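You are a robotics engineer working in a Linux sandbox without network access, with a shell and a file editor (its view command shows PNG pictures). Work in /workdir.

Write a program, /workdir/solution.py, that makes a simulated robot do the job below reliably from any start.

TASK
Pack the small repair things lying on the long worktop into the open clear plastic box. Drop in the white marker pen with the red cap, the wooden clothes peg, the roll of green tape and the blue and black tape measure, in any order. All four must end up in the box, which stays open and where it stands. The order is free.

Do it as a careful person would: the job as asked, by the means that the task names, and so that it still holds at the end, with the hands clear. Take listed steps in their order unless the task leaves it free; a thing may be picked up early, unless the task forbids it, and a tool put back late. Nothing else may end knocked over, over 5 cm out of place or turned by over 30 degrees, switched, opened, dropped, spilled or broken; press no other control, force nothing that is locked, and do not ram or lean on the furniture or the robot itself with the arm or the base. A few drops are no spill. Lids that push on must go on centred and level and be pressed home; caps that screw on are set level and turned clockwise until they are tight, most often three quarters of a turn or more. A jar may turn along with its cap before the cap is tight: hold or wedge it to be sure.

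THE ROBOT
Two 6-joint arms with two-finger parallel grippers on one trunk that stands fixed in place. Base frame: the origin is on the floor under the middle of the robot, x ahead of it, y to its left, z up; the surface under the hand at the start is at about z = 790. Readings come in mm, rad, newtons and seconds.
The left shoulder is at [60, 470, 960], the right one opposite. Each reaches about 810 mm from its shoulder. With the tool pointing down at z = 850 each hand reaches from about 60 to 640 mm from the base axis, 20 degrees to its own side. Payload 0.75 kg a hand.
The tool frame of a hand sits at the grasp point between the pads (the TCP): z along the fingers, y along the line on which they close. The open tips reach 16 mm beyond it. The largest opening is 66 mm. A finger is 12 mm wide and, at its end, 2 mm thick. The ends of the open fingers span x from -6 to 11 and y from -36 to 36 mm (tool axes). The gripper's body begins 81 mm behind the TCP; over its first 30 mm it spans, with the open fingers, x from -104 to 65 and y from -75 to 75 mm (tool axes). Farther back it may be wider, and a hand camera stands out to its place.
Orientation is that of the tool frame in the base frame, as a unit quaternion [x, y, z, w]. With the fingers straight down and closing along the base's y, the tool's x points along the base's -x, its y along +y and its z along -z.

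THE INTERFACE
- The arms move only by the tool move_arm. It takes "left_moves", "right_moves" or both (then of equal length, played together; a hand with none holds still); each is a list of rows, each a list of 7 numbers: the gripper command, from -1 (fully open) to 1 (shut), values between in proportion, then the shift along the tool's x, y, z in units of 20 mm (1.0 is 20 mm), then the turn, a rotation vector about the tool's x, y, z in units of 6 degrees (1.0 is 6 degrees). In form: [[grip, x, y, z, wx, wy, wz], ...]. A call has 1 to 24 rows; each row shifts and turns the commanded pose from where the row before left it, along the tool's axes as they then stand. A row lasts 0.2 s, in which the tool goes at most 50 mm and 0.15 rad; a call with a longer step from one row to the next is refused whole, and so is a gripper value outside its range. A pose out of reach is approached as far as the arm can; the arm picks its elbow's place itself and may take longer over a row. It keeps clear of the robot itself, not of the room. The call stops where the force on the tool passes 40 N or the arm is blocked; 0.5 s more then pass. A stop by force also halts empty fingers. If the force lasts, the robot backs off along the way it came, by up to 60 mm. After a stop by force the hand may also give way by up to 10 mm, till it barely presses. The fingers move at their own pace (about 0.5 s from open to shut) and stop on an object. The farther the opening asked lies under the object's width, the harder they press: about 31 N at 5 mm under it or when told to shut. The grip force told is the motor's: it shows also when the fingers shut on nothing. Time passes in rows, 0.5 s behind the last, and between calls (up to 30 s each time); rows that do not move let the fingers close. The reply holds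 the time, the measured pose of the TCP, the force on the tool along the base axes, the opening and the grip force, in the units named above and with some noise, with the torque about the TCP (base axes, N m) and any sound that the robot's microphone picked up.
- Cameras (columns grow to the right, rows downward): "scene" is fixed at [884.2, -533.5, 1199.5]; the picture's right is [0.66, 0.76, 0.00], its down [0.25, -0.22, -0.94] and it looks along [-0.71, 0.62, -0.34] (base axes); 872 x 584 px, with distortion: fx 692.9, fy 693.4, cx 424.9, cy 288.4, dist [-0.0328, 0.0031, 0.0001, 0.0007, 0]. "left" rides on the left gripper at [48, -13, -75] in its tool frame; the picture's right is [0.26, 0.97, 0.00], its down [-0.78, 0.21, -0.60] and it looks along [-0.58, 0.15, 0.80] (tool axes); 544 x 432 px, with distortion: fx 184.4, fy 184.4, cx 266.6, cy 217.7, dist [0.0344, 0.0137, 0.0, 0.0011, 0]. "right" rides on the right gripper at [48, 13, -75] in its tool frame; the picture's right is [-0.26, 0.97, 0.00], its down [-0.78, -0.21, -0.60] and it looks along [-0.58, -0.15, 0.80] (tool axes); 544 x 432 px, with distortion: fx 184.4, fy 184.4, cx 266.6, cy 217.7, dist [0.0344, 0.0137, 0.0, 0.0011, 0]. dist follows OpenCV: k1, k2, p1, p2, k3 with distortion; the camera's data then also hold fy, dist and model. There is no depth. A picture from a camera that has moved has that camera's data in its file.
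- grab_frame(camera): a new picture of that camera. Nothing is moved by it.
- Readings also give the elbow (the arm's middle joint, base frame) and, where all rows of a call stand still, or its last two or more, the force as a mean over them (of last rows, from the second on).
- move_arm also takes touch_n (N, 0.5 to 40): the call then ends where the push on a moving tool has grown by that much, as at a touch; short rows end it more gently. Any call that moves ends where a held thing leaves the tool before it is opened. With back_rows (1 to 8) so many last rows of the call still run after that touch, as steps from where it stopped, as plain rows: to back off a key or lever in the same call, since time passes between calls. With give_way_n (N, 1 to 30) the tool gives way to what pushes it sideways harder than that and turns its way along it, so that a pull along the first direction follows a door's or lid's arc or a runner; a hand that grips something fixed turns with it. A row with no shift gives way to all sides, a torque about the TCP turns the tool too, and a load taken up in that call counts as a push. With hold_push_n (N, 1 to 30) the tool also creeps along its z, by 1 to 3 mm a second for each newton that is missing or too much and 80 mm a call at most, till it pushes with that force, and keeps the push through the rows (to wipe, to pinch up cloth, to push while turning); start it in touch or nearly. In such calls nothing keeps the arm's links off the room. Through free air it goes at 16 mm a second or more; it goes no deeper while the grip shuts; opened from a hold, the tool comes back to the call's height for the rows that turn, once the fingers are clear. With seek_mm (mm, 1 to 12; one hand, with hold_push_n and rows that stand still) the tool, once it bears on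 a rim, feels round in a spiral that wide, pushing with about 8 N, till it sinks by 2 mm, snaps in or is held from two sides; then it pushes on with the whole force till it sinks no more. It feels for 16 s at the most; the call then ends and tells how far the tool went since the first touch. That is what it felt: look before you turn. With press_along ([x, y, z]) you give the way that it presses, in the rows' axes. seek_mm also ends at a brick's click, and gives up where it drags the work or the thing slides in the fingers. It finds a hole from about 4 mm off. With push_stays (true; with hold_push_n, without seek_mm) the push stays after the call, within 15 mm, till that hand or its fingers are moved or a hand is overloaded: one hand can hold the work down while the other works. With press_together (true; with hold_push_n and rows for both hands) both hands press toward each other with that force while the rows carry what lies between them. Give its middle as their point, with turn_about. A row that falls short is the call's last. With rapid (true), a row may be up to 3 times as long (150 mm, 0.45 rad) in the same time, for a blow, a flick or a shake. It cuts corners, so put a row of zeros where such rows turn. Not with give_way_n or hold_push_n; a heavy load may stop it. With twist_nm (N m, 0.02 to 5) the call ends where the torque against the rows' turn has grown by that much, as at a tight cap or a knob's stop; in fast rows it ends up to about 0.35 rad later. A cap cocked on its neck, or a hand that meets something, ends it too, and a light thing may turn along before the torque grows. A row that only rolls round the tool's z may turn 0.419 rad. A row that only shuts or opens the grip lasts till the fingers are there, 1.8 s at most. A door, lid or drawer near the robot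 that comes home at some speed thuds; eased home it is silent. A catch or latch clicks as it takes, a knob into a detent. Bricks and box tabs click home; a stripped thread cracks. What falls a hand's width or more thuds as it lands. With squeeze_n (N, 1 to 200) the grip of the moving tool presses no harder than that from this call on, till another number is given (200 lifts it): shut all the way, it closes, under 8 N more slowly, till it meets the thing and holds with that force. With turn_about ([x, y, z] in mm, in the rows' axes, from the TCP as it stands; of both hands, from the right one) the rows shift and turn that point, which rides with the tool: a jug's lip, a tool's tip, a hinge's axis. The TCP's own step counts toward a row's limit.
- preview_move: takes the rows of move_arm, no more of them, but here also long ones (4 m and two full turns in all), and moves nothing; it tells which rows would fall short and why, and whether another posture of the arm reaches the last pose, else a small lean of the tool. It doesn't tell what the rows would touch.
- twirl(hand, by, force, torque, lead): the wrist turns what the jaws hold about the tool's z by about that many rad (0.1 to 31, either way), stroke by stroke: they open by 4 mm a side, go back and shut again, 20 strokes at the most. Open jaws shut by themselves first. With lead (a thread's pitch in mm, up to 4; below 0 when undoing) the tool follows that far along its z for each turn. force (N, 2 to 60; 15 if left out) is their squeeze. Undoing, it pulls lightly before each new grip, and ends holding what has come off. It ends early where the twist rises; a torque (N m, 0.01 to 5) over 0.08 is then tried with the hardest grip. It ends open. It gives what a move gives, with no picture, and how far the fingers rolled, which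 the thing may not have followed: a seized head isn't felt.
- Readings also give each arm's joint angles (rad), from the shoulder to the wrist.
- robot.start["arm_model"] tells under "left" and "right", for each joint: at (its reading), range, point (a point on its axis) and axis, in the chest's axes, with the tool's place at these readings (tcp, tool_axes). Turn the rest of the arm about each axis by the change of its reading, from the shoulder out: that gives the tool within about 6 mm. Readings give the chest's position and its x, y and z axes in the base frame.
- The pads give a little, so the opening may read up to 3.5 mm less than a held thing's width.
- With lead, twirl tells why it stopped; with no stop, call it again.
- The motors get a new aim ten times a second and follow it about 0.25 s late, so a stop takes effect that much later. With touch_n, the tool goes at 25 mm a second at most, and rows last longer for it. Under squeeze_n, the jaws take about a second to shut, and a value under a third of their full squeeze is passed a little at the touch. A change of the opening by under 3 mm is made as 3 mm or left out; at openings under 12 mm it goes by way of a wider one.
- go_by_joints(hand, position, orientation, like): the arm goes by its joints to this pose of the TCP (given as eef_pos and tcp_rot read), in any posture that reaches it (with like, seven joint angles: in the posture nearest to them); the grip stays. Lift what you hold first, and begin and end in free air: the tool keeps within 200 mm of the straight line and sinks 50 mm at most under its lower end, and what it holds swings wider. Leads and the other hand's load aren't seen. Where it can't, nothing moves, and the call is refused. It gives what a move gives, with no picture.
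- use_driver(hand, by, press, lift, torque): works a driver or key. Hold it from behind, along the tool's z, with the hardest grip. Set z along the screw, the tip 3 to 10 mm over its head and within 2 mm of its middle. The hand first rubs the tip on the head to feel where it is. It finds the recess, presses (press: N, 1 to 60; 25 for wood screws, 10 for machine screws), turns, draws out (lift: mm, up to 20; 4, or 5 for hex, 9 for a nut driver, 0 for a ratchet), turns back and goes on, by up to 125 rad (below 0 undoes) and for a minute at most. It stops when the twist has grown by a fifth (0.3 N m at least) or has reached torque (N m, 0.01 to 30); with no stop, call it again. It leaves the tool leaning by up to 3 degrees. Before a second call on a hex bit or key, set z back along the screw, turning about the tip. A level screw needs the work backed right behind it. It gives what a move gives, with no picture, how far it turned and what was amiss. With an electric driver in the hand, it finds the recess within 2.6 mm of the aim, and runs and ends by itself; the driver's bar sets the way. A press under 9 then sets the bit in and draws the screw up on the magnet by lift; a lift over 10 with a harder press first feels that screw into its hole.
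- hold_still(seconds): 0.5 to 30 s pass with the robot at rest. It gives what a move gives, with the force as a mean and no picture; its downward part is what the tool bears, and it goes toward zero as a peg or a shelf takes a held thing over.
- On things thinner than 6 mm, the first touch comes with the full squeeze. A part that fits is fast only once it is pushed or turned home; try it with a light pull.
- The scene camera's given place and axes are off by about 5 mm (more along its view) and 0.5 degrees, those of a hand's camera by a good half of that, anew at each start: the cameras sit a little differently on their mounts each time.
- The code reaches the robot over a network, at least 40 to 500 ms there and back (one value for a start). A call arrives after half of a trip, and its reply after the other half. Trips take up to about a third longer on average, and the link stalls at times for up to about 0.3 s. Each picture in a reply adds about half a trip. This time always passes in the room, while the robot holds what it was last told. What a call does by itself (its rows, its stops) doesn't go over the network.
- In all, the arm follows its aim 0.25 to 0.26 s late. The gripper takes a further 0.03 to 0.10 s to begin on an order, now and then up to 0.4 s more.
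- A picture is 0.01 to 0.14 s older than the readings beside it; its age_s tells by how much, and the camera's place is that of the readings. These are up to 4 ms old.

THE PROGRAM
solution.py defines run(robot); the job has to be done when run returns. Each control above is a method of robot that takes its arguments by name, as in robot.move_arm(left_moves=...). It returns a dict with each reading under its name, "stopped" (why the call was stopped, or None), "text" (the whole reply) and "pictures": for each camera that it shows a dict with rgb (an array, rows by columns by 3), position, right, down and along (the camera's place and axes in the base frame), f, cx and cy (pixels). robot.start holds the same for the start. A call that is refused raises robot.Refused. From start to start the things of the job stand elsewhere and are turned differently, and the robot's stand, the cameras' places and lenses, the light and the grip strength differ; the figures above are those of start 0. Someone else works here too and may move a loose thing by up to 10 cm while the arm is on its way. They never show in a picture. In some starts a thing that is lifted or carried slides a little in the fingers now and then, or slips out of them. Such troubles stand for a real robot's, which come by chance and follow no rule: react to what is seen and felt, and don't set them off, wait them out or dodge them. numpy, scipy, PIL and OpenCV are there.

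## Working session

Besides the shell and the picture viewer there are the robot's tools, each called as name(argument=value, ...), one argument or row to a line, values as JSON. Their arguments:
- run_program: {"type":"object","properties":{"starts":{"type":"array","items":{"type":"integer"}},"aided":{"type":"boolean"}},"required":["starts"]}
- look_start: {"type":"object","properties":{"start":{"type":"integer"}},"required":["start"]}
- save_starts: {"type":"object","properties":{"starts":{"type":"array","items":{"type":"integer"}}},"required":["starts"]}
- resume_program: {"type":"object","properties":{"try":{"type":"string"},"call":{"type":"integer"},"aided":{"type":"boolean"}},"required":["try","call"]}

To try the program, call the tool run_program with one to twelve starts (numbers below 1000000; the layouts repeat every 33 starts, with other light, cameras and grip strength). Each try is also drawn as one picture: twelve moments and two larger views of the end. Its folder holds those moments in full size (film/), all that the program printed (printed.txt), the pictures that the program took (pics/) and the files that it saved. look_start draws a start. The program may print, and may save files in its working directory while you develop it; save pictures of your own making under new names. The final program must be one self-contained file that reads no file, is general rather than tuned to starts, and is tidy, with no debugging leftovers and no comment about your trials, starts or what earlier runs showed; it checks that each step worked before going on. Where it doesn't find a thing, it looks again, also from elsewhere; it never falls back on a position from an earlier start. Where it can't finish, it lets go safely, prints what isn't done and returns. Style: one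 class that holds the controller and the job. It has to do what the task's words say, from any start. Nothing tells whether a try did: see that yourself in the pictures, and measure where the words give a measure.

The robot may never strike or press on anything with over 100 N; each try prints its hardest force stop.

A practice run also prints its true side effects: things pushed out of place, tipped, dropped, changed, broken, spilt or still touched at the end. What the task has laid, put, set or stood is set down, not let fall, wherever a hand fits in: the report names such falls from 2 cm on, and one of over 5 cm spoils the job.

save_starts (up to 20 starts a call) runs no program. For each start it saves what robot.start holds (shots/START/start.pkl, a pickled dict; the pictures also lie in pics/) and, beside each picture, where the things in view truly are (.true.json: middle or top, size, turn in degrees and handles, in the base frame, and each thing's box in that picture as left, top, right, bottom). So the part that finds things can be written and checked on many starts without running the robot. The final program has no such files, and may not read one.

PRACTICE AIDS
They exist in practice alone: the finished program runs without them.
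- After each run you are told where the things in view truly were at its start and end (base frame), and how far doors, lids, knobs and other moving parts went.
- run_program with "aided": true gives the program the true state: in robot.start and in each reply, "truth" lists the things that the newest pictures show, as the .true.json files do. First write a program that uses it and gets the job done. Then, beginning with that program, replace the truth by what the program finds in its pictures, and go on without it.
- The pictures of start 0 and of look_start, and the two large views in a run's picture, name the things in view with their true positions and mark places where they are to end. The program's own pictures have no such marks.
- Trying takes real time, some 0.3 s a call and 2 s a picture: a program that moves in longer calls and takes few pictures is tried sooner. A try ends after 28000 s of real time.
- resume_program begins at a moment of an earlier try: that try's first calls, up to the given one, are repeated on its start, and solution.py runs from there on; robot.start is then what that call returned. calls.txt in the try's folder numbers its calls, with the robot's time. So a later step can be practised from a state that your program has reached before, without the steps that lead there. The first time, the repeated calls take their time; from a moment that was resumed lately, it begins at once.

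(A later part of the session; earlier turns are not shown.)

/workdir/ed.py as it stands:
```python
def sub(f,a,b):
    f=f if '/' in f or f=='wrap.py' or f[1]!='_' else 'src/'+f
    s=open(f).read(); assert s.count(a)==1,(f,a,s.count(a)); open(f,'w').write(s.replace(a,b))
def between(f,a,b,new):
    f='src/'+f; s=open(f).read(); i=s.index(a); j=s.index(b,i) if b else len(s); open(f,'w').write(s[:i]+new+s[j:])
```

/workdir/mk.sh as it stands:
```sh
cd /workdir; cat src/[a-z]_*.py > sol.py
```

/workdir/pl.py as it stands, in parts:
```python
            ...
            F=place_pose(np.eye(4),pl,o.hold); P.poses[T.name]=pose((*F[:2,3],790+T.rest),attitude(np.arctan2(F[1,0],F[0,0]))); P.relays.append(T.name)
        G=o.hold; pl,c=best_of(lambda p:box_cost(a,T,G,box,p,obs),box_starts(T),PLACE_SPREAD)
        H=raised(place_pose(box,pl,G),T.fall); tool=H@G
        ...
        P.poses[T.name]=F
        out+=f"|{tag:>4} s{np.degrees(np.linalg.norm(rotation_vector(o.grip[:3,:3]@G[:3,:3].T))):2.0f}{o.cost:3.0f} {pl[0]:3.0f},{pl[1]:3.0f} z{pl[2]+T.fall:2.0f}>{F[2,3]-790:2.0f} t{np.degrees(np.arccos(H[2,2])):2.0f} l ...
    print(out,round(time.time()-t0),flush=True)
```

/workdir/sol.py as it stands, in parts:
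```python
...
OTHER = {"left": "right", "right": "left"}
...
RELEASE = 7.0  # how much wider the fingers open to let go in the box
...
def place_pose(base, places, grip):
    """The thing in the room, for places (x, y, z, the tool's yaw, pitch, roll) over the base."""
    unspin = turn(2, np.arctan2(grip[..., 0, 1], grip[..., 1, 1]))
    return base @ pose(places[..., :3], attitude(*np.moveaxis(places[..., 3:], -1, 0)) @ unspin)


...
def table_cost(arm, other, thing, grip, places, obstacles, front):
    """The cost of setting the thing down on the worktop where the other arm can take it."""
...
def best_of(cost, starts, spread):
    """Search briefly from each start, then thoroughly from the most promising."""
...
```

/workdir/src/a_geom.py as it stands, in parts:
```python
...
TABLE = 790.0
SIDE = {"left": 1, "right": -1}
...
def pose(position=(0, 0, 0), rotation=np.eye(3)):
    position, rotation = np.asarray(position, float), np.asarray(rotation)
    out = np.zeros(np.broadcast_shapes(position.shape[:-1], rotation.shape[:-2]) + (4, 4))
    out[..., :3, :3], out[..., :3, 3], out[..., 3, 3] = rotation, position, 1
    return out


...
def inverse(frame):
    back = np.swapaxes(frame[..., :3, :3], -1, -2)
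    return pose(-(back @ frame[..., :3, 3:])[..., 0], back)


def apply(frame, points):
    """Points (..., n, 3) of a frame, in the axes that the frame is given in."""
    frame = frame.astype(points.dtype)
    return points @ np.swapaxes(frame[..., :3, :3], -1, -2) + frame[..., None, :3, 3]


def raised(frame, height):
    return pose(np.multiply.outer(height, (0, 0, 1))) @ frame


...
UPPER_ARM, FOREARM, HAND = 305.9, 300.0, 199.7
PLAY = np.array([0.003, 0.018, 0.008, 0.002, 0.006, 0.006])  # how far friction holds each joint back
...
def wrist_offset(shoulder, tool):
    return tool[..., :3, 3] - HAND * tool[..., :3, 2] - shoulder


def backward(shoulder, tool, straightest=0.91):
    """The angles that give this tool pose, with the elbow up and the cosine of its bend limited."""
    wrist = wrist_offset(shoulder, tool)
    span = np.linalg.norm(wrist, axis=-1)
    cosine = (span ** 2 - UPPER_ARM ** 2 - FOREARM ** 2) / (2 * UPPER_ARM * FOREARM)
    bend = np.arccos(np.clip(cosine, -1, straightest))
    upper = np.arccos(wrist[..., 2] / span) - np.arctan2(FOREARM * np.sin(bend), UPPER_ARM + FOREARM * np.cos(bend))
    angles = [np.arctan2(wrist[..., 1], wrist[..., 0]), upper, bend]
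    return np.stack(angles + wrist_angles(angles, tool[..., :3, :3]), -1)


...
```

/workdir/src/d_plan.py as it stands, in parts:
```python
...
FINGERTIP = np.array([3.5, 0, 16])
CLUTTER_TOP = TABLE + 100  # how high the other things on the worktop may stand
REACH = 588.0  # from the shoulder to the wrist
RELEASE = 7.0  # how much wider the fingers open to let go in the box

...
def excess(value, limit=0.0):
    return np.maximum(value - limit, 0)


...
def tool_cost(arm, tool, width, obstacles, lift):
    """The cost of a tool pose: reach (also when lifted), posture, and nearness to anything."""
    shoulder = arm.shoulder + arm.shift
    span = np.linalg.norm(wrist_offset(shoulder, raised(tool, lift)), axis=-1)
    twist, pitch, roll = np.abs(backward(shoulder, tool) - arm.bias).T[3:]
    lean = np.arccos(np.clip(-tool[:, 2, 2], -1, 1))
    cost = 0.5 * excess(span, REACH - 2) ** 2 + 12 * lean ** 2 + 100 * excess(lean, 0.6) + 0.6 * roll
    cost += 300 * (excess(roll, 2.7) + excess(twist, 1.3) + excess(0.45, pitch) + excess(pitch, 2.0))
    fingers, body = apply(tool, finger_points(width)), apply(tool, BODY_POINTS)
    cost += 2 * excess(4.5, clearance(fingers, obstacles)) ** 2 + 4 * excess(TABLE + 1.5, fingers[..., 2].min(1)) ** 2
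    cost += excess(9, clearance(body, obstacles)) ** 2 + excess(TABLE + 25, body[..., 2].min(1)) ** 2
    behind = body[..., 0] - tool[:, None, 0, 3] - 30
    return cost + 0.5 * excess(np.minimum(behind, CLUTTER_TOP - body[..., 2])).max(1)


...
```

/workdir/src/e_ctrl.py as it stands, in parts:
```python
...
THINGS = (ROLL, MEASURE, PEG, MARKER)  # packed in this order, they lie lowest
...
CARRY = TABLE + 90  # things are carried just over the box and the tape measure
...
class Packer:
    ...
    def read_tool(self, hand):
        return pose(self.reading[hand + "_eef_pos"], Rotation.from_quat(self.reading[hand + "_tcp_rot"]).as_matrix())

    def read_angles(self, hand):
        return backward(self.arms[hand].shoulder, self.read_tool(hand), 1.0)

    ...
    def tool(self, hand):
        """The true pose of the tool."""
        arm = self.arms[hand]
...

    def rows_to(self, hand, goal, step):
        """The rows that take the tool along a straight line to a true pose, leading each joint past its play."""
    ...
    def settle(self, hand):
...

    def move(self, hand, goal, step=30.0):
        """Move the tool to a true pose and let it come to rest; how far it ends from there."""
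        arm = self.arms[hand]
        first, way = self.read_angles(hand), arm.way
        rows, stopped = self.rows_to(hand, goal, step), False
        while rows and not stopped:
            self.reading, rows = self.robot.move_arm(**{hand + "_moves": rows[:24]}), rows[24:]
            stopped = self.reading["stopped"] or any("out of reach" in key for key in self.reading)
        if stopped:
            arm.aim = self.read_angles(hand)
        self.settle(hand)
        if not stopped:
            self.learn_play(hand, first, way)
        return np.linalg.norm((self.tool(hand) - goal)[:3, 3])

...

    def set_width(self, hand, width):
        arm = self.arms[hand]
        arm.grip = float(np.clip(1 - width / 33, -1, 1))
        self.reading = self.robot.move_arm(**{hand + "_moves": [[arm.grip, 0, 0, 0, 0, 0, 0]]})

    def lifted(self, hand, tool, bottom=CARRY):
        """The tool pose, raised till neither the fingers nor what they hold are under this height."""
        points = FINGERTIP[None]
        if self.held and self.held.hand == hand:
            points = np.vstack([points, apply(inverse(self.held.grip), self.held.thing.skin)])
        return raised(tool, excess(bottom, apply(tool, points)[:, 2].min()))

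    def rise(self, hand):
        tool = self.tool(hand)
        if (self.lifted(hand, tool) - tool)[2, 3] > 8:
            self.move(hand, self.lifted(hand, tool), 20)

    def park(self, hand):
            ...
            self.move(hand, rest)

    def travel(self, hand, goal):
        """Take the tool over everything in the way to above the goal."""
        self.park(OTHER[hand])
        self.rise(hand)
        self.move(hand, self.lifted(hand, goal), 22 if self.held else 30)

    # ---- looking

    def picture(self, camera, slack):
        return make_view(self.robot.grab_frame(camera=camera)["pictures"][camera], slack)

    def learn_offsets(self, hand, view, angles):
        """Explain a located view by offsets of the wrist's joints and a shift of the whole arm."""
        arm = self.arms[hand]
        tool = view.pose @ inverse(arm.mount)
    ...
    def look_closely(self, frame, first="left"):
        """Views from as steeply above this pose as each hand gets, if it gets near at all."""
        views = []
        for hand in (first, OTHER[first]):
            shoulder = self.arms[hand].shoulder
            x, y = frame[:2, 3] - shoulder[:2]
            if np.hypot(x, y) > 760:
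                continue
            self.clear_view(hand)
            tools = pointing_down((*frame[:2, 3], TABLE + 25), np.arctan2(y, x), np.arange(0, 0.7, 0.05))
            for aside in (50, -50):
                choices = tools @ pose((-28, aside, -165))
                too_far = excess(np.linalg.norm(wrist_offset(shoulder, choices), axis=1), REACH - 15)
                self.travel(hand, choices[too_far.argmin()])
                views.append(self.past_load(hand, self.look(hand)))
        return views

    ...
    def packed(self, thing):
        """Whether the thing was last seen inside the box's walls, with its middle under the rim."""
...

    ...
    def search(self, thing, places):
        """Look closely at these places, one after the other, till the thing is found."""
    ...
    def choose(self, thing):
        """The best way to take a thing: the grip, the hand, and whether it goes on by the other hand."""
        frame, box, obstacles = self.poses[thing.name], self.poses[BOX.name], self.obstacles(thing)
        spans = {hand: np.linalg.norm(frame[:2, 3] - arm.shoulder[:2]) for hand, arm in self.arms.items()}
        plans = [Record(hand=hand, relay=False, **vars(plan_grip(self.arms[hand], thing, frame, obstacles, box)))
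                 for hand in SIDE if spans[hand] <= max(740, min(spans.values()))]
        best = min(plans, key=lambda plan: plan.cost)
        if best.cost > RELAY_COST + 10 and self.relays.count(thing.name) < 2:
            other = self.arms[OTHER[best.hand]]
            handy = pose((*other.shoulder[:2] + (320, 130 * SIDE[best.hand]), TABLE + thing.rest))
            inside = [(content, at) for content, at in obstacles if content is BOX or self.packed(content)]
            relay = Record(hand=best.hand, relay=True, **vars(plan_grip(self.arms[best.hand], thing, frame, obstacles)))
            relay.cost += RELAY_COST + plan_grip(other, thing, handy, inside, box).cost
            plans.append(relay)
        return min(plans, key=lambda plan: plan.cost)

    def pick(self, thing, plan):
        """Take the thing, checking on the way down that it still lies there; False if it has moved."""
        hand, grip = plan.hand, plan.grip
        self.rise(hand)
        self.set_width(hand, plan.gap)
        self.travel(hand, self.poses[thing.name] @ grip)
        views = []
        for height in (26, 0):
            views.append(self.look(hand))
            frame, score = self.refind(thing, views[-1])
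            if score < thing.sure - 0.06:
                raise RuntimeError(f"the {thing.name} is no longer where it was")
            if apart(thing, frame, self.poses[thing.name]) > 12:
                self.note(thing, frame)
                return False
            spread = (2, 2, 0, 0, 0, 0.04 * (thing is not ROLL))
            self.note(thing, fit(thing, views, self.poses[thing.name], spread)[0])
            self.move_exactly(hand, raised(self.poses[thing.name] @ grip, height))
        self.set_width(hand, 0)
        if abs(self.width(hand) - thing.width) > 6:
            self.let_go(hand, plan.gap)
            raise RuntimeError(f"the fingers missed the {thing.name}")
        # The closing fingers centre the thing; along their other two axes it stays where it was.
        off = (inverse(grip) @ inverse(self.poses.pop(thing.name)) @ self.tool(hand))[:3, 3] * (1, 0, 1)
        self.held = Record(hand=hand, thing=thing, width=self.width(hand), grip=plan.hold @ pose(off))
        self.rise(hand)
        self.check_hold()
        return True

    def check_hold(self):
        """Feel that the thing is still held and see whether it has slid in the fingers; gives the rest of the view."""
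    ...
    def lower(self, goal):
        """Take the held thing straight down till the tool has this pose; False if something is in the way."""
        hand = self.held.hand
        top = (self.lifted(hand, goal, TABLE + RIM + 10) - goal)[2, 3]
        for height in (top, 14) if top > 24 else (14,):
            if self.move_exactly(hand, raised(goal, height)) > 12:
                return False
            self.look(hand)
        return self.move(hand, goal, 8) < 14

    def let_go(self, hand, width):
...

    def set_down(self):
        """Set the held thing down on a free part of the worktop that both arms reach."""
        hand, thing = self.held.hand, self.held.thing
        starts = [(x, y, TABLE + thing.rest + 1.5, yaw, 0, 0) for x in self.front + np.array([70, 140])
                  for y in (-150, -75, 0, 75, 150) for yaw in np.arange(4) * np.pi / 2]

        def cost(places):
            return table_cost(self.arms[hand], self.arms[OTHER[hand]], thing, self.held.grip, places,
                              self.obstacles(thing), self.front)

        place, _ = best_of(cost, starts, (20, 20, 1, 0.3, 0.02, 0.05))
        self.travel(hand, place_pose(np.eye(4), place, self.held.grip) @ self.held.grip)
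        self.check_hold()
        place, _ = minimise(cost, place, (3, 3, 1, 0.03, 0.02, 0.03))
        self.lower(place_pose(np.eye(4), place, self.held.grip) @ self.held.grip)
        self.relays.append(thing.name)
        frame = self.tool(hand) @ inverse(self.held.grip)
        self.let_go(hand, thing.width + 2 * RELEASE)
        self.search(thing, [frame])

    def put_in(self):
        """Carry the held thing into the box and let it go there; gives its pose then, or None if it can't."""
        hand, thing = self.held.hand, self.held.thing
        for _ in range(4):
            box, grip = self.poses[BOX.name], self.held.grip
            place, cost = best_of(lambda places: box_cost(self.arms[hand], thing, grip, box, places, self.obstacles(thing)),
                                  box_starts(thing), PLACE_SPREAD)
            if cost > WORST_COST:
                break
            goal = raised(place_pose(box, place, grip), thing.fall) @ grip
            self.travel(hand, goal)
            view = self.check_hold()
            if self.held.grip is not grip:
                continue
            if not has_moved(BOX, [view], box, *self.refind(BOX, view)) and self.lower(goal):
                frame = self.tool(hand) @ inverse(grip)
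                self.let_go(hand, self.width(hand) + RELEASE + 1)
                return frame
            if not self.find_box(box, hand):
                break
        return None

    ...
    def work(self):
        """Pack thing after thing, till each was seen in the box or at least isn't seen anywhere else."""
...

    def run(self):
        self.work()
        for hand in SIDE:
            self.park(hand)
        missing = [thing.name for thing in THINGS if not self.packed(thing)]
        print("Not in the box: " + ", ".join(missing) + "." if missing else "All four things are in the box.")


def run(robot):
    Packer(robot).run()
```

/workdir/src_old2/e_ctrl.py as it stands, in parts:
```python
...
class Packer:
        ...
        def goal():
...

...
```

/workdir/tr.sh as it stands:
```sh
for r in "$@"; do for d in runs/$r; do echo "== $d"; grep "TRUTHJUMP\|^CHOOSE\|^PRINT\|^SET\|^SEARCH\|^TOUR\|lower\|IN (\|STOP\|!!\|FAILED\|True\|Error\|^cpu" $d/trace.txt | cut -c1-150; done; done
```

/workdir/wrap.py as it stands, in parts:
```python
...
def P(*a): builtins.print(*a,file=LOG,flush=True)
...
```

```bash
cd /workdir; grep -h '!!' runs/*/trace.txt | cut -c1-330 | head -5; grep -rh "out of reach" runs/*/printed.txt | cut -c1-400 | head -3; cat src/b_map.py
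```

```text
right hand out of reach, approached as far as the arm can row 4 (row 4: the arm would meet the robot's body; short by 18.0 mm and 0.0 rad)
# ------------------------------------------------------------------------------- pictures, the map

MAP_CORNER = np.array([170, -520])
MAP = np.dstack([*np.mgrid[170:780, -520:560], np.full((610, 1080), TABLE)]).astype(np.float32)
# What a hand's camera sees of a finger's outline: back edge, tip, front edge; y counts from the pad.
FINGER_OUTLINE = np.array([[16.3, 17.9, -20], [9.8, -0.25, 16], [0, -0.75, 14.75], [-12.8, 2.85, -20]])


def make_view(picture, slack):
    """A picture with its camera; slack is how far off its pose may be (mm, rad)."""
    u, _, vt = np.linalg.svd(np.array([picture["right"], picture["down"], picture["along"]], float).T)
    frame = pose(picture["position"], u @ vt)
    rgb = np.ascontiguousarray(picture["rgb"])
    return Record(rgb=rgb, gray=cv2.cvtColor(rgb, cv2.COLOR_RGB2GRAY).astype(np.float32),
                  focal=(float(picture["f"]), float(picture.get("fy", picture["f"]))),
                  centre=(float(picture["cx"]), float(picture["cy"])),
                  dist=[float(k) for k in picture.get("dist", np.zeros(5))],
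                  pose=frame, guess=frame, slack=np.repeat(slack, 3), free=np.ones(rgb.shape[:2], np.uint8))


def project(view, points):
    """Pixels of points that are given in the camera's axes."""
    depth = np.maximum(points[..., 2], 1e-3)
    x, y = np.clip(points[..., 0] / depth, -2.5, 2.5), np.clip(points[..., 1] / depth, -2.5, 2.5)
    k1, k2, p1, p2, k3 = view.dist
    r = x * x + y * y
    gain = 1 + r * (k1 + r * (k2 + r * k3)) + 2 * p1 * y + 2 * p2 * x
    return np.stack([view.focal[0] * (x * gain + p2 * r) + view.centre[0],
                     view.focal[1] * (y * gain + p1 * r) + view.centre[1]], -1).astype(np.float32)


def sample(view, image, points):
    """The image's values where these points (rows, columns, 3) of the room show; 0 outside it."""
    return cv2.remap(image, project(view, apply(inverse(view.pose), points)), None, cv2.INTER_LINEAR)


def on_table(camera, rays):
    """Where rays, given in a camera's axes, meet the worktop's plane; far off if they rise."""
    rays = rays @ camera[:3, :3].T
    return camera[:3, 3] + rays * (TABLE - camera[2, 3]) / np.minimum(rays[:, 2:], -1e-3)


def footprint(view):
    """The x and the y of the place on the worktop's plane that each pixel shows."""
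    lens = np.array([[view.focal[0], 0, view.centre[0]], [0, view.focal[1], view.centre[1]], [0, 0, 1]])
    pixels = grid(*map(np.arange, view.free.shape))[:, None, ::-1].copy()
    rays = cv2.undistortPoints(pixels, lens, np.array(view.dist))[:, 0]
    return on_table(view.pose, np.column_stack([rays, np.ones(len(rays))])).T[:2].reshape(2, *view.free.shape)


def finger_outlines(width):
    return np.array([(FINGER_OUTLINE + (0, width / 2, 0)) * (1, side, 1) for side in (1, -1)])


def mask_fingers(view, mount, width):
    hidden = np.zeros_like(view.free)
    for back, tip, tip_end, front in project(view, apply(inverse(mount), finger_outlines(width))):
        corners = [tip + 14 * (back - tip), tip, tip_end, tip_end + 14 * (front - tip_end)]
        cv2.fillConvexPoly(hidden, np.round(corners).astype(np.int32), 1)
    view.free = 1 - cv2.dilate(hidden, np.ones((5, 5)))


def calibrate(views, mount, width):
    """Shift a camera's mount till the model of the fingers lies on their edges in its pictures."""
    gray = cv2.GaussianBlur(np.median([view.gray for view in views], 0).astype(np.float32), (0, 0), 0.8)
    outlines = finger_outlines(width)
    outlines[1] = outlines[1, ::-1]
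    edges = np.array([[a + share * (b - a), a + (share + 0.01) * (b - a)] for outline in outlines
                      for a, b in zip(outline, outline[1:]) for share in np.linspace(0.2, 0.8, 8)])

    def pixels(shift):
        return project(views[0], apply(inverse(pose(shift) @ mount), edges))

    def shade(at):
        return cv2.remap(gray, at.astype(np.float32), None, cv2.INTER_LINEAR)

    along = np.diff(pixels(np.zeros(3)), axis=1)[:, 0]
    outward = along[:, ::-1] * (-1, 1) / np.linalg.norm(along, axis=1, keepdims=True)
    shifts = grid(*[np.arange(-12, 12.1, 1.0)] * 3)
    for finer in (0.2, 0):
        at = np.array([pixels(shift)[:, 0] for shift in shifts])
        best = shifts[np.argmax((shade(at + 1.2 * outward) - shade(at - 1.2 * outward)).sum(1))]
        shifts = best + finer * grid(*[np.arange(-6, 7)] * 3)
    return pose(best) @ mount


def masked_blur(image, mask, sigma):
    return cv2.GaussianBlur(image * mask, (0, 0), sigma) / (cv2.GaussianBlur(mask, (0, 0), sigma) + 1e-4)


def flatten(view):
    """Lay the picture on the worktop: its speckles on the map's grid, and how sharp each place is."""
    rays = MAP - view.pose[:3, 3].astype(np.float32)
    distance = np.linalg.norm(rays, axis=-1)
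    ahead = np.abs(rays @ view.pose[:3, 2].astype(np.float32)) / distance
    blur = distance ** 2 * ahead ** 1.5 / float((view.pose[2, 3] - TABLE) * view.focal[0])
    gray = sample(view, view.gray, MAP)
    mask = (sample(view, view.free * np.float32(1), MAP) > 0.99) & (blur < view.focal[0] / 80 + 1.5)
    mask &= cv2.erode(gray, np.ones((5, 5))) > 0.45 * np.percentile(gray[mask], 70) if mask.any() else False
    mask, shade = mask.astype(np.float32), np.log(gray + 10)
    fine = masked_blur(shade, mask, 1) - masked_blur(shade, mask, 5)
    view.texture = np.clip(fine / np.sqrt(masked_blur(fine * fine, mask, 8) + 1e-5), -2.5, 2.5) * mask
    view.weight = mask / (blur ** 2 + 0.5)


def link(a, b, reach, step=20, half=16):
    """Match patches of speckles between two flattened views, up to reach apart; None if few agree."""
    cover_a, cover_b = (cv2.blur(np.sign(view.weight), (2 * half, 2 * half)) for view in (a, b))
    usable, wide, pairs = (cover_a > 0.85) & (cover_b > 0.5), half + reach, []
    for i, j in grid(*(np.arange(wide, size - wide, step) for size in usable.shape)).astype(int):
        if not usable[i, j]:
            continue
        fit = cv2.matchTemplate(b.texture[i - wide:i + wide, j - wide:j + wide],
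                                a.texture[i - half:i + half, j - half:j + half], cv2.TM_CCOEFF_NORMED)
        fit[fit > 0.9999] = 0
        _, peak, _, (column, row) = cv2.minMaxLoc(fit)
        if peak > 0.4 and 0 < min(row, column) and max(row, column) < 2 * reach:
            before, after = fit[[row - 1, row], [column, column - 1]], fit[[row + 1, row], [column, column + 1]]
            found = (row, column) + 0.5 * (before - after) / (before + after - 2 * peak - 1e-9) - reach + (i, j)
            pairs.append([i, j, *found, 0.1 * np.sqrt(1 / max(a.weight[i, j], 0.02) + 1 / max(b.weight[i, j], 0.02))])
    if len(pairs) < 12:
        return None
    pairs = np.array(pairs)
    pairs[:, :4] += np.tile(MAP_CORNER - 0.5, 2)
    agree = cv2.findHomography(pairs[:, :2], pairs[:, 2:4], cv2.RANSAC, 2.0)[1]
    if agree is None or agree.sum() < 12:
        return None
    pairs = pairs[agree[:, 0] > 0]
    rays = apply(inverse(a.pose), np.column_stack([pairs[:, :2], np.full(len(pairs), TABLE)]))
    return Record(a=a, b=b, rays=rays, b_pose=b.pose, places=pairs[:, 2:4], sigma=pairs[:, 4:])


def adjust(views, links):
    """Move the cameras, each within its slack, till the linked speckles coincide."""
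    def misfit(tie, step):
        seen = apply(inverse(nudged(tie.b.pose, step[6:])), on_table(nudged(tie.a.pose, step[:6]), tie.rays))
        return (on_table(tie.b_pose, seen)[:, :2] - tie.places) / tie.sigma

    columns = {id(view): np.arange(6) + 6 * k for k, view in enumerate(views)}
    stiffness = np.concatenate([view.slack for view in views]) ** -2.0
    for tolerance in (100, 100, 16, 4, 4, 4):
        normal = np.diag(stiffness)
        slope = stiffness * np.concatenate([np.r_[(view.pose - view.guess)[:3, 3],
                                                  rotation_vector(view.pose[:3, :3] @ view.guess[:3, :3].T)]
                                            for view in views])
        for tie in links:
            error = misfit(tie, np.zeros(12))
            change = np.stack([(misfit(tie, step) - error) / 1e-5 for step in 1e-5 * np.eye(12)], -1)
            trust = 1 / (1 + (error ** 2).sum(1) / tolerance)
            both = np.r_[columns[id(tie.a)], columns[id(tie.b)]]
            normal[np.ix_(both, both)] += np.einsum("nki,nkj,n->ij", change, change, trust)
            slope[both] += np.einsum("nki,nk,n->i", change, error, trust)
        for view, step in zip(views, -np.linalg.solve(normal, slope).reshape(-1, 6)):
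            view.pose = nudged(view.pose, step)


def build_map(views):
    """Settle the poses of the views, the first of which overlooks all others, and merge them."""
    for view in views:
        flatten(view)
    links = [tie for view in views[1:] if (tie := link(view, views[0], 60))]
    for last in (False, True):
        adjust(views, links)
        for view in views:
            flatten(view)
        if not last:
            links = [tie for k, a in enumerate(views) for b in views[:k] if (tie := link(a, b, 6))]
    tied = [view for view in views if any(view is tie.a or view is tie.b for tie in links)]
    weight = sum(view.weight for view in tied or views)
    texture = sum(view.texture * view.weight for view in tied or views) / (weight + 1e-6)
    above = pose((400, 0, 2000))
    return Record(texture=texture, weight=weight, pose=above, guess=above, slack=np.full(6, 1e-6))


def locate(view, table_map):
    """Correct the view's pose by the map; False if its speckles aren't recognised."""
    step = int(np.clip((view.pose[2, 3] - TABLE) / 14, 8, 20))
    for reach in (32, 4):
        flatten(view)
        tie = link(view, table_map, reach, step)
        if tie is None or len(tie.rays) < 30:
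            view.pose = view.guess
            return False
        adjust([view, table_map], [tie])
    return True
```

```bash
cd /workdir; cp -r src src_old3; cat > /tmp/e1.py <<'E'
import sys; sys.path.insert(0,'/workdir')
from ed import *
between('e_ctrl.py','    def move(self, hand, goal','    def set_width','''    def send(self, hand, rows):
        """Play the rows; False if they were cut short, which also sets the aims back to the readings."""
        for first in range(0, len(rows), 24):
            self.reading = self.robot.move_arm(**{hand + "_moves": rows[first:first + 24]})
            if self.reading["stopped"] or any("out of reach" in key for key in self.reading):
                for name in SIDE if self.reading["stopped"] else [hand]:
                    self.arms[name].aim, self.arms[name].way = self.read_angles(name), np.zeros(6)
                return False
        return True

    def move(self, hand, goal, step=30.0):
        """Move the tool to a true pose and let it come to rest; how far it ends from there.

        In a stretched arm the joints' friction alone can read as a force that ends the call, so
        there the move is taken up again.
        """
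        arm = self.arms[hand]
        for _ in range(5):
            first, way = self.read_angles(hand), arm.way
            arrived = self.send(hand, self.rows_to(hand, goal, step))
            stopped = self.reading["stopped"]
            self.settle(hand)
            if arrived and goal[2, 3] < TABLE + 210:
                self.learn_play(hand, first, way)
            if not stopped or span(arm.shoulder, self.read_tool(hand)) < EASY_REACH - 30:
                break
        return np.linalg.norm((self.tool(hand) - goal)[:3, 3])

    def learn_play(self, hand, first, way):
        """Take the sag and the play of the joints from where a move left them."""
        arm, angles = self.arms[hand], self.read_angles(hand)
        lag, turned = arm.aim - angles, (angles - first) * arm.way
        reversed_on_the_spot = (arm.way * way < 0) & (turned > 0.003) & (np.abs(angles - first)[1:3].max() < 0.2)
        surprise = np.clip((lag - arm.sag) * arm.way - arm.play, -0.01, 0.01)
        arm.play = np.clip(arm.play + 0.3 * surprise * reversed_on_the_spot, 0.5 * PLAY, 1.7 * PLAY)
        arm.sag = np.where(np.abs(turned) > 0.003, lag - arm.play * arm.way, arm.sag)

    def move_exactly(self, hand, goal, tolerance=2.5):
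        """Move slowly, and correct once if need be; how far the tool ends from the goal."""
        error = self.move(hand, goal, 14)
        return self.move(hand, goal, 14) if tolerance < error < 18 else error

''')
between('e_ctrl.py','    def lifted(self','    def rise(','''    def lifted(self, hand, tool, bottom=CARRY):
        """The tool pose, raised till fingers and load are over this height; drawn in, not to stretch the arm."""
        points, shoulder = FINGERTIP[None], self.arms[hand].shoulder
        if self.held and self.held.hand == hand:
            points = np.vstack([points, apply(inverse(self.held.grip), self.held.thing.skin)])
        high = raised(tool, excess(bottom, apply(tool, points)[:, 2].min()))
        outward = wrist_offset(shoulder, high) * (1, 1, 0)
        too_far = excess(span(shoulder, high), max(EASY_REACH, span(shoulder, tool) + 4))
        return pose(-too_far * outward / np.linalg.norm(outward)) @ high

''')
sub('e_ctrl.py','''                too_far = excess(np.linalg.norm(wrist_offset(shoulder, choices), axis=1), REACH - 15)
                self.travel(hand, choices[too_far.argmin()])''','''                self.travel(hand, choices[excess(span(shoulder, choices), EASY_REACH - 3).argmin()])''')
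sub('e_ctrl.py','''        for height in (top, 14) if top > 24 else (14,):
            if self.move_exactly(hand, raised(goal, height)) > 12:''','''        for height in (top, 14) if top > 24 else (14,):
            if self.move_exactly(hand, raised(goal, height), 2.5 if height == 14 else 5) > 12:''')
sub('a_geom.py','''def backward(shoulder, tool, straightest=0.91):
    """The angles that give this tool pose, with the elbow up and the cosine of its bend limited."""
    wrist = wrist_offset(shoulder, tool)
    span = np.linalg.norm(wrist, axis=-1)
    cosine = (span ** 2 - UPPER_ARM ** 2 - FOREARM ** 2) / (2 * UPPER_ARM * FOREARM)
    bend = np.arccos(np.clip(cosine, -1, straightest))
    upper = np.arccos(wrist[..., 2] / span) - np.arctan2(FOREARM * np.sin(bend), UPPER_ARM + FOREARM * np.cos(bend))''','''def span(shoulder, tool):
    return np.linalg.norm(wrist_offset(shoulder, tool), axis=-1)


def backward(shoulder, tool, straightest=0.91):
    """The angles that give this tool pose, with the elbow up and the cosine of its bend limited."""
    wrist, length = wrist_offset(shoulder, tool), span(shoulder, tool)
    cosine = (length ** 2 - UPPER_ARM ** 2 - FOREARM ** 2) / (2 * UPPER_ARM * FOREARM)
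    bend = np.arccos(np.clip(cosine, -1, straightest))
    upper = np.arccos(wrist[..., 2] / length) - np.arctan2(FOREARM * np.sin(bend), UPPER_ARM + FOREARM * np.cos(bend))''')
sub('d_plan.py','''REACH = 588.0  # from the shoulder to the wrist
''','''REACH, EASY_REACH = 586.0, 575.0  # from the shoulder to the wrist: at most, and with little friction showing
''')
sub('d_plan.py','''    span = np.linalg.norm(wrist_offset(shoulder, raised(tool, lift)), axis=-1)
''','''    length = span(shoulder, raised(tool, lift))
''')
sub('d_plan.py','''    cost = 0.5 * excess(span, REACH - 2) ** 2 + 12 * lean ** 2 + 100 * excess(lean, 0.6) + 0.6 * roll
''','''    cost = 0.5 * excess(length, REACH) ** 2 + 0.3 * excess(length, EASY_REACH - 5)
    cost += 12 * lean ** 2 + 100 * excess(lean, 0.6) + 0.6 * roll
''')
sub('e_ctrl.py','''        spans = {hand: np.linalg.norm(frame[:2, 3] - arm.shoulder[:2]) for hand, arm in self.arms.items()}''','''        away = {hand: np.linalg.norm(frame[:2, 3] - arm.shoulder[:2]) for hand, arm in self.arms.items()}''')
sub('e_ctrl.py','''if spans[hand] <= max(740, min(spans.values()))]''','''if away[hand] <= max(740, min(away.values()))]''')
sub('/workdir/pl.py','''c{fc:.0f}/{sk:.0f}"''','''c{fc:.0f}/{sk:.0f} {span(a.shoulder,F0@o.grip):.0f}/{span(a.shoulder,tool):.0f}"''')
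sub('/workdir/pl.py','''        G=o.hold;''','''        F0=P.poses[T.name]; G=o.hold;''')
E
python /tmp/e1.py && sh mk.sh; (OMP_NUM_THREADS=1 python pl.py "range(0,16)" > /tmp/pa.txt & OMP_NUM_THREADS=1 python pl.py "range(16,33)" > /tmp/pb.txt; wait); cat /tmp/pa.txt /tmp/pb.txt
```

```text
 0 |   r s 1 25 -40,  2 z25>14 t10 l19 c4/1 385/578|   r s 1 21  30,  8 z46>37 t 2 l34 c6/2 409/578|   l s 7  4 -35,  3 z40>29 t 0 l16 c7/6 529/561|   l s 0  5  -0,-22 z65>43 t19 l23 c4/5 327/568 12
 1 |   l s 1 23 -39, -2 z21>14 t 1 l23 c5/1 582/551|   l s 0  1  35, -8 z46>37 t 1 l 6 c4/2 443/559|   l s13  5 -18,  7 z40>29 t 1 l12 c5/5 452/565|   l s 1  3   0, 20 z66>45 t 7 l 7 c4/5 395/568 15
 2 |   r s 0 27 -40, -2 z25>14 t11 l25 c4/1 356/578|   l s 0  1  33, -8 z46>37 t 0 l 1 c4/3 541/544|   l s 6 23 -33, -3 z40>29 t 0 l13 c9/6 566/540|   l s 1  1   0, 20 z65>44 t 0 l 5 c4/6 370/546 15
 3 |   l s 2 27 -39, -2 z22>14 t 2 l24 c4/1 581/541|   l s 0 12  31, -8 z46>37 t 2 l32 c6/2 406/561|   l s 6  3 -37,  3 z41>30 t 3 l12 c8/5 466/565|   l s 1  4  -0, 22 z66>44 t 6 l10 c4/5 333/568 13
 4 |   r s 1 10  39, -2 z23>14 t 4 l17 c6/1 338/566|   l s 0  6 -33, -8 z46>37 t 1 l24 c4/2 558/560|   l s 0 17  27,  4 z42>31 t 8 l33 c4/5 438/582|   l s11 11   0, 18 z64>43 t 7 l29 c4/5 394/568 12
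 5 |r22l s 0  2  39,  2 z21>14 t 1 l 1 c10/1 493/561|   l s 1  4 -33,  8 z46>37 t 0 l16 c4/3 563/559|   l s 5  1  28,  2 z40>29 t 0 l 5 c8/6 487/550|   l s 1  2   0,-19 z66>45 t 6 l 8 c5/5 356/568 22
 6 |   r s 0  5 -39,  1 z21>14 t 2 l13 c7/1 505/561|   r s 0  6  33,  8 z46>37 t 3 l13 c4/2 516/563|l23r s 1  4 -36, -2 z40>29 t 0 l14 c5/5 517/564|   l s 0 13  -1,-18 z67>43 t12 l34 c4/5 389/569 17
 7 |   r s 0 29  39, -2 z27>14 t13 l19 c4/1 488/577|   l s 1 22 -32, -8 z52>37 t 5 l31 c4/1 420/570|   l s 3  7  33, -3 z42>31 t17 l17 c4/5 519/565|   l s 1  8   2, 14 z67>46 t20 l24 c5/5 402/568 13
 8 |   r s 0  1 -39,  2 z21>14 t 0 l 4 c12/2 383/561|   r s 6 18  33,  8 z45>37 t 0 l22 c6/2 580/512|l22r s 1  1 -34,  2 z40>29 t 0 l 7 c13/5 518/564|   l s11 21   1,-19 z69>41 t19 l34 c4/5 422/580 16
 9 |   r s 1  8  39, -1 z22>14 t 4 l 9 c4/1 404/561|   r s 0  7 -33,  8 z46>37 t 1 l25 c4/2 437/560|   l s 5  4  38, -2 z41>30 t 4 l17 c7/5 469/565|   l s 2  4   0,-19 z66>45 t15 l15 c4/5 448/568 12
10 |   r s 0  1 -39, -0 z21>14 t 0 l 2 c11/1 438/561|   l s 0  3  35, -8 z46>37 t 1 l15 c5/2 446/559|   l s24 15 -27,  1 z41>30 t 1 l30 c6/5 567/565|   l s 2 10  -1, 20 z66>42 t 7 l19 c4/5 360/568 16
11 |   r s 0 21  39,  2 z26>14 t13 l16 c6/1 534/574|   r s 0 12 -31, -8 z46>37 t 2 l33 c4/2 437/562|   l s 1 13  34,  1 z43>32 t10 l30 c4/6 534/572|   l s 2 15  -1, 21 z68>47 t34 l34 c6/5 449/569 11
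12 |   r s 0  1 -39, -1 z21>14 t 0 l 2 c14/1 256/528|   r s 1  2  33, -9 z45>37 t 0 l 7 c5/2 456/557|   l s 0  5 -26,  3 z41>30 t 2 l23 c4/6 495/565|   l s 6  5   0, 20 z65>43 t 6 l14 c4/5 467/568 15
13 |   r s 0  1  39,  1 z21>14 t 0 l 1 c8/2 429/553|   r s 0  3 -33,  8 z46>37 t 0 l14 c5/2 461/559|   l s15 17  28, -1 z42>30 t 4 l31 c4/6 492/566|   l s 4  8   1,-18 z66>43 t17 l21 c4/5 436/568 10
14 |r37l s 0 17  39,  1 z24>14 t 7 l20 c4/1 494/577|   l s 1 21 -29,  8 z49>37 t 8 l31 c8/2 404/576|   l s13  6  37,  3 z40>29 t 0 l19 c8/5 427/565|   l s 1  5   1,-21 z66>45 t10 l18 c4/5 283/568 17
15 |r21l s 0  1  39, -1 z21>14 t 0 l 5 c13/2 487/561|r21l s 0  1 -34,  8 z46>37 t 1 l 1 c4/3 520/559|   l s 1  1  26, -4 z40>29 t 0 l 6 c11/5 398/564|   l s 1  2   0,-20 z66>45 t 1 l 1 c4/5 346/555 22
16 |   r s 1 22  39, -3 z25>14 t 8 l15 c4/1 419/577|   r s 1 13 -30, -8 z46>37 t 3 l32 c5/2 461/566|   l s38 46  38,  1 z42>30 t 3 l35 c5/6 583/582|   l s 2 24   3, 18 z68>47 t29 l34 c14/4 474/585 11
17 |   r s 0  1  39, -1 z21>14 t 1 l 3 c14/1 329/561|   r s 0  4 -33, -8 z46>37 t 1 l16 c4/2 556/559|   l s20 22  37, -1 z42>30 t 4 l34 c4/5 449/581|   l s 1 14   1, 21 z66>44 t31 l34 c4/5 320/578 9
18 |   r s 1  7 -39,  1 z22>14 t 3 l14 c4/1 329/561|   l s 0  5  35, -8 z46>37 t 2 l21 c6/2 411/560|   l s 2 13 -17,  2 z41>30 t 9 l25 c4/5 509/565|   l s 2  7  -0, 18 z65>42 t14 l18 c4/5 406/568 12
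19 |   r s 0  7  39, -2 z22>14 t 3 l16 c7/1 370/562|   l s 1 29 -37,  8 z48>37 t 5 l37 c4/2 445/579|l29r s 4  4  25, -3 z41>30 t 5 l17 c5/6 508/565|l23r s 1  3  -0,-19 z66>45 t 9 l 9 c5/5 540/568 20
20 |   r s 0  1 -39, -1 z21>14 t 0 l 1 c14/1 427/513|   r s 1  2  34, -8 z45>37 t 0 l 3 c4/2 563/554|   l s 3 12 -21,  7 z42>31 t 8 l24 c4/5 532/564|   l s 2  4   0, 20 z66>43 t 8 l16 c4/5 288/568 13
21 |r49l s 0 31  39, -1 z28>14 t14 l21 c4/2 547/578|   r s 3 19 -34, -8 z47>37 t 4 l33 c4/1 565/574|   l s 1  6  38,  1 z41>30 t 2 l25 c5/5 516/565|   l s 1 10   1, 17 z66>45 t25 l25 c4/5 466/568 21
22 |   r s 1 17  39,  0 z24>14 t 7 l20 c4/1 405/578|   l s 0  1 -33, -8 z46>37 t 1 l 5 c4/2 554/558|   l s 1  4  36, -5 z41>30 t 1 l20 c5/5 356/565|   l s 0  3   0, 20 z63>42 t10 l16 c4/5 389/567 17
23 |r26l s 0  6  39,  1 z23>14 t 4 l13 c4/1 480/562|   l s 3 10 -32,  8 z46>37 t 1 l26 c6/2 524/561|   l s 8  2  33, -0 z40>29 t 0 l12 c12/6 462/562|   l s 3  2   1,-21 z66>45 t 5 l11 c4/5 346/568 21
24 |   r s 0  1  39,  0 z21>14 t 0 l 3 c14/2 396/557|   r s 0  3 -33, -8 z46>37 t 1 l15 c4/2 562/559|   l s 6 11  37,  0 z41>30 t 4 l30 c4/5 352/566|   l s 3  8   0, 21 z63>42 t22 l28 c4/5 333/567 10
25 |r21l s 0  4 -39, -2 z22>14 t 2 l 8 c9/1 565/546|   l s 0  3  32,  8 z46>37 t 0 l15 c4/2 505/559|   l s 2  2 -29, -7 z40>29 t 0 l 0 c5/5 379/562|   l s 1  4  -0,-20 z66>45 t 4 l 5 c6/5 334/568 19
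26 |   r s 0 21 -39, -2 z25>14 t 9 l21 c4/1 430/578|   l s 1 16  33, -8 z46>37 t 3 l34 c6/1 489/568|   l s 0 20 -25, -4 z44>31 t 9 l34 c4/5 451/582|   l s 1 10  -0, 18 z67>41 t17 l28 c4/5 330/569 11
27 |   r s 0  1  39, -1 z21>14 t 1 l 5 c13/1 448/561|   r s 0  4 -33, -8 z46>37 t 1 l18 c4/2 542/559|l21r s 2  1  29,  1 z40>29 t 0 l 5 c9/7 518/556|l23r s 2  4   0, 19 z66>45 t10 l11 c6/5 510/568 21
28 |   r s 0  1 -39, -1 z21>14 t 0 l 1 c11/1 512/539|   r s 3 10  33,  8 z46>37 t 1 l19 c4/2 577/554|   l s19 28 -20, -3 z49>30 t 7 l34 c4/5 511/583|   l s 0 12   0,-18 z68>42 t19 l30 c4/4 437/569 9
29 |   r s 0  1  39,  1 z21>14 t 0 l 1 c11/2 359/560|   r s 0  4 -33, -8 z46>37 t 0 l14 c4/2 408/559|   r s 5  5  21, 10 z41>30 t 2 l19 c6/5 566/496|   l s 1 10   0, 21 z66>44 t27 l31 c4/5 299/568 12
30 |   r s 0  7  39,  1 z23>14 t 4 l17 c4/1 338/561|   l s 0  5 -33,  8 z46>37 t 2 l21 c7/1 535/559|   l s 0 10  23, -2 z42>31 t 7 l31 c4/5 418/567|   l s 2 11   1,-18 z66>43 t14 l22 c4/5 352/568 12
31 |   r s 0 23 -39, -0 z25>14 t 9 l25 c4/1 407/579|   r s 1 16  36, -8 z46>37 t 4 l28 c6/1 377/577|l36r s 2 16 -33, -7 z42>31 t28 l28 c4/5 528/577|   r s29 49  -0, 21 z67>45 t 7 l31 c4/5 584/568 16
32 |   r s 0 15  39,  3 z24>14 t 8 l15 c4/1 470/572|   l s 0  6 -32,  8 z46>37 t 2 l19 c7/1 475/559|   l s 1  3  20, -3 z41>30 t 6 l18 c5/8 519/565|   l s 2  4   0,-19 z66>44 t10 l11 c4/5 346/568 10
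```

```bash
cd /workdir; cat > /tmp/e2.py <<'E'
import sys; sys.path.insert(0,'/workdir')
from ed import *
between('e_ctrl.py','    def send(self','    def move(self','''    def reset_aims(self, hands):
        for hand in hands:
            self.arms[hand].aim, self.arms[hand].way = self.read_angles(hand), np.zeros(6)

    def send(self, hand, rows):
        """Play the rows; False if they were cut short, which sets the aims back to the readings."""
        for first in range(0, len(rows), 24):
            self.reading = self.robot.move_arm(**{hand + "_moves": rows[first:first + 24]})
            if self.reading["stopped"] or any("out of reach" in key for key in self.reading):
                self.reset_aims(SIDE if self.reading["stopped"] else [hand])
                return False
        return True

''')
between('e_ctrl.py','    def travel(self','    # ---- looking','''    def travel(self, hand, goal):
        """Take the tool over everything in the way to above the goal; False if it doesn't get there."""
        self.park(OTHER[hand])
        self.rise(hand)
        return self.move(hand, self.lifted(hand, goal), 22 if self.held else 30) < 35

''')
sub('e_ctrl.py','''        self.travel(hand, self.poses[thing.name] @ grip)
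        views = []
''','''        if not self.travel(hand, self.poses[thing.name] @ grip):
            raise RuntimeError(f"the hand didn't get over the {thing.name}")
        views = []
''')
sub('e_ctrl.py','''            self.move_exactly(hand, raised(self.poses[thing.name] @ grip, height))
''','''            if self.move_exactly(hand, raised(self.poses[thing.name] @ grip, height)) > 12:
                raise RuntimeError(f"the fingers didn't get down to the {thing.name}")
''')
between('e_ctrl.py','    def set_down(self','    def put_in(self','''    def set_down(self):
        """Set the held thing down on a free part of the worktop that both arms reach."""
        hand, thing = self.held.hand, self.held.thing
        obstacles = self.obstacles(thing)
        starts = [(x, y, TABLE + thing.rest + 1.5, yaw, 0, 0) for x in self.front + np.array([70, 140])
                  for y in (-150, -75, 0, 75, 150) for yaw in np.arange(4) * np.pi / 2]

        def cost(places):
            return table_cost(self.arms[hand], self.arms[OTHER[hand]], thing, self.held.grip, places, obstacles,
                              self.front)

        for _ in range(4):
            grip = self.held.grip
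            frame = place_pose(np.eye(4), best_of(cost, starts, (20, 20, 1, 0.3, 0.02, 0.05))[0], grip)
            arrived = self.travel(hand, frame @ grip)
            self.check_hold()
            if self.held.grip is grip:
                if arrived and self.lower(frame @ grip):
                    break
                obstacles.append((thing, frame))
        self.relays.append(thing.name)
        frame = self.tool(hand) @ inverse(self.held.grip)
        self.let_go(hand, thing.width + 2 * RELEASE)
        self.search(thing, [frame])

''')
sub('e_ctrl.py','''            self.travel(hand, goal)
            view = self.check_hold()
            if self.held.grip is not grip:
                continue
''','''            arrived = self.travel(hand, goal)
            view = self.check_hold()
            if self.held.grip is not grip or not arrived:
                continue
''')
between('e_ctrl.py','    def run(self):','def run(robot)','''    def run(self):
        try:
            self.work()
        except self.robot.Refused as reason:
            print(f"Giving up, as a call was refused: {reason}")
            self.reset_aims(SIDE)
            if self.held:
                self.set_down()
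        for hand in SIDE:
            self.park(hand)
        missing = [thing.name for thing in THINGS if not self.packed(thing)]
        print("Not in the box: " + ", ".join(missing) + "." if missing else "All four things are in the box.")


''')
E
python /tmp/e2.py && sh mk.sh && python -c "import wrap" ; cat solution.py; rm -f trace.txt
```

```text
import sys; sys.path.insert(0,'/workdir')
from wrap import run
```

run_program(
  starts=[49],
  aided=true,
)

```text
start 49: the program ran to its end; ended at 431 s after 292 calls; force stops 0; side effects: none; picture: runs/018_start49/film.png
truly, at the start (base frame, mm): marker pen middle [465.0, 181.0, 799.0], turned 37.0 degrees; food box middle [541.0, -46.0, 820.0], turned -165.0 degrees; clothes peg middle [622.0, 114.0, 795.0], turned -120.0 degrees; insulating tape middle [479.0, -282.0, 799.0], turned -26.0 degrees; tape measure middle [348.0, 15.0, 823.0], turned 58.0 degrees; teaspoon middle [625.0, -280.0, 797.0], turned -85.0 degrees
truly, at the end (base frame, mm): marker pen middle [551.0, -64.0, 841.0], turned -168.0 degrees; food box middle [543.0, -43.0, 820.0], turned -162.0 degrees; clothes peg middle [511.0, -50.0, 818.0], turned 144.0 degrees; insulating tape middle [506.0, -53.0, 803.0], turned 99.0 degrees; tape measure middle [568.0, -31.0, 827.0], turned 21.0 degrees; teaspoon middle [625.0, -280.0, 797.0], turned -85.0 degrees; bottle brush middle [645.0, 350.0, 822.0], turned -86.0 degrees
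truly, parts that move: top drawer slides from 0 (shut) to 400 (open) mm: 0 at the start, 0 to 0 on the way, 0 at the end; kitchen scale tare button slides from 0 (shut) to 2 (open) mm: -0 at the start, -0 to -0 on the way, -0 at the end; dial turns from 0 (shut) to 355 (open) degrees: 0 at the start, 0 to 0 on the way, 0 at the end; filter cupboard door turns from 0 (shut) to 88 (open) degrees: 0 at the start, 0 to 0 on the way, 0 at the end
All four things are in the box.
```

```bash
cd /workdir; sh tr.sh "018_*"
```

```text
== runs/018_start49
CHOOSE roll of tape (-5.3 -23.4 14.3 y-2 p-9 r-180) cost 20 gap 38 right 
  lower (-39.5 2.4 25.4 y79 p-4 r-8) tool (524.7 -58.6 832.3 y94 p-14 r172) cost 16
  note roll of tape (504.8 -53.9 805.3 y-49 p0 r6) score 0.70 IN (-37.1 1.8 15.3 y-64 p0 r6) truth [503.0, -54.0, 803.0] y96.0 t0
CHOOSE tape measure (6.5 0.0 18.4 y1 p31 r-180) cost 15 gap 56 right 
  lower (31.2 7.8 46.2 y-171 p3 r0) tool (562.5 -33.0 854.3 y-156 p34 r-180) cost 9
   TRUTHJUMP [124] food box [540.0, -46.0, 820.0] -> [542.0, -44.0, 820.0]
  note roll of tape (507.9 -53.2 805.6 y-56 p5 r2) score 0.70 IN (-37.5 0.8 15.6 y-74 p5 r2) truth [505.0, -53.0, 803.0] y98.0 t0
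  note tape measure (571.6 -29.5 829.4 y-156 p13 r2) score 0.60 IN (30.3 3.5 39.4 y-174 p13 r2) truth [568.0, -31.0, 827.0] y21.0 t1
CHOOSE clothes peg (-0.7 -5.3 18.5 y-35 p32 r-170) cost 51 gap 42 left 
  has_moved clothes peg True apart 5.0 score 0.83 old 0.58
  lower (-33.9 -0.3 45.1 y123 p-3 r-2) tool (506.9 -49.9 851.7 y140 p34 r178) cost 13
  note roll of tape (508.4 -53.3 805.6 y-49 p8 r-0) score 0.54 IN (-36.8 0.2 15.6 y-67 p8 r-0) truth [505.0, -53.0, 803.0] y98.0 t0
  note tape measure (571.4 -29.5 828.7 y-157 p13 r2) score 0.62 IN (30.4 3.5 38.7 y-175 p13 r2) truth [568.0, -31.0, 827.0] y21.0 t1
  note clothes peg (512.3 -51.5 819.1 y142 p-5 r0) score 0.54 IN (-32.6 0.7 29.1 y124 p-5 r0) truth [510.0, -52.0, 818.0] y141.0 t0
CHOOSE marker pen (1.1 -0.0 10.8 y176 p9 r-180) cost 30 gap 40 left RELAY
SET_DOWN [216 319s]
  lower (-177.6 56.1 10.4 y-99 p0 r6) tool (356.3 -44.9 812.3 y98 p9 r174) cost 1
SEARCH [234 343s]
CHOOSE marker pen (19.1 -0.4 11.5 y-2 p10 r-179) cost 11 gap 40 right 
  has_moved marker pen True apart 24.2 score 0.62 old 0.48
  lower (-1.1 -24.8 66.9 y-180 p-4 r9) tool (529.8 -70.7 871.6 y-157 p23 r-170) cost 5
  note tape measure (571.2 -29.5 829.0 y-156 p16 r2) score 0.57 IN (30.0 3.9 39.0 y-174 p16 r2) truth [568.0, -31.0, 827.0] y21.0 t1
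  note clothes peg (513.9 -50.5 820.5 y143 p4 r0) score 0.41 IN (-31.0 1.6 30.5 y125 p4 r0) truth [511.0, -50.0, 818.0] y144.0 t0
  note marker pen (552.9 -63.0 841.9 y-167 p19 r0) score 0.67 IN (2.2 -22.3 51.9 y176 p19 r0) truth [551.0, -64.0, 841.0] y-168.0 t70
PRINT All four things are in the box.
cpu 70.418795869 calls 292
```

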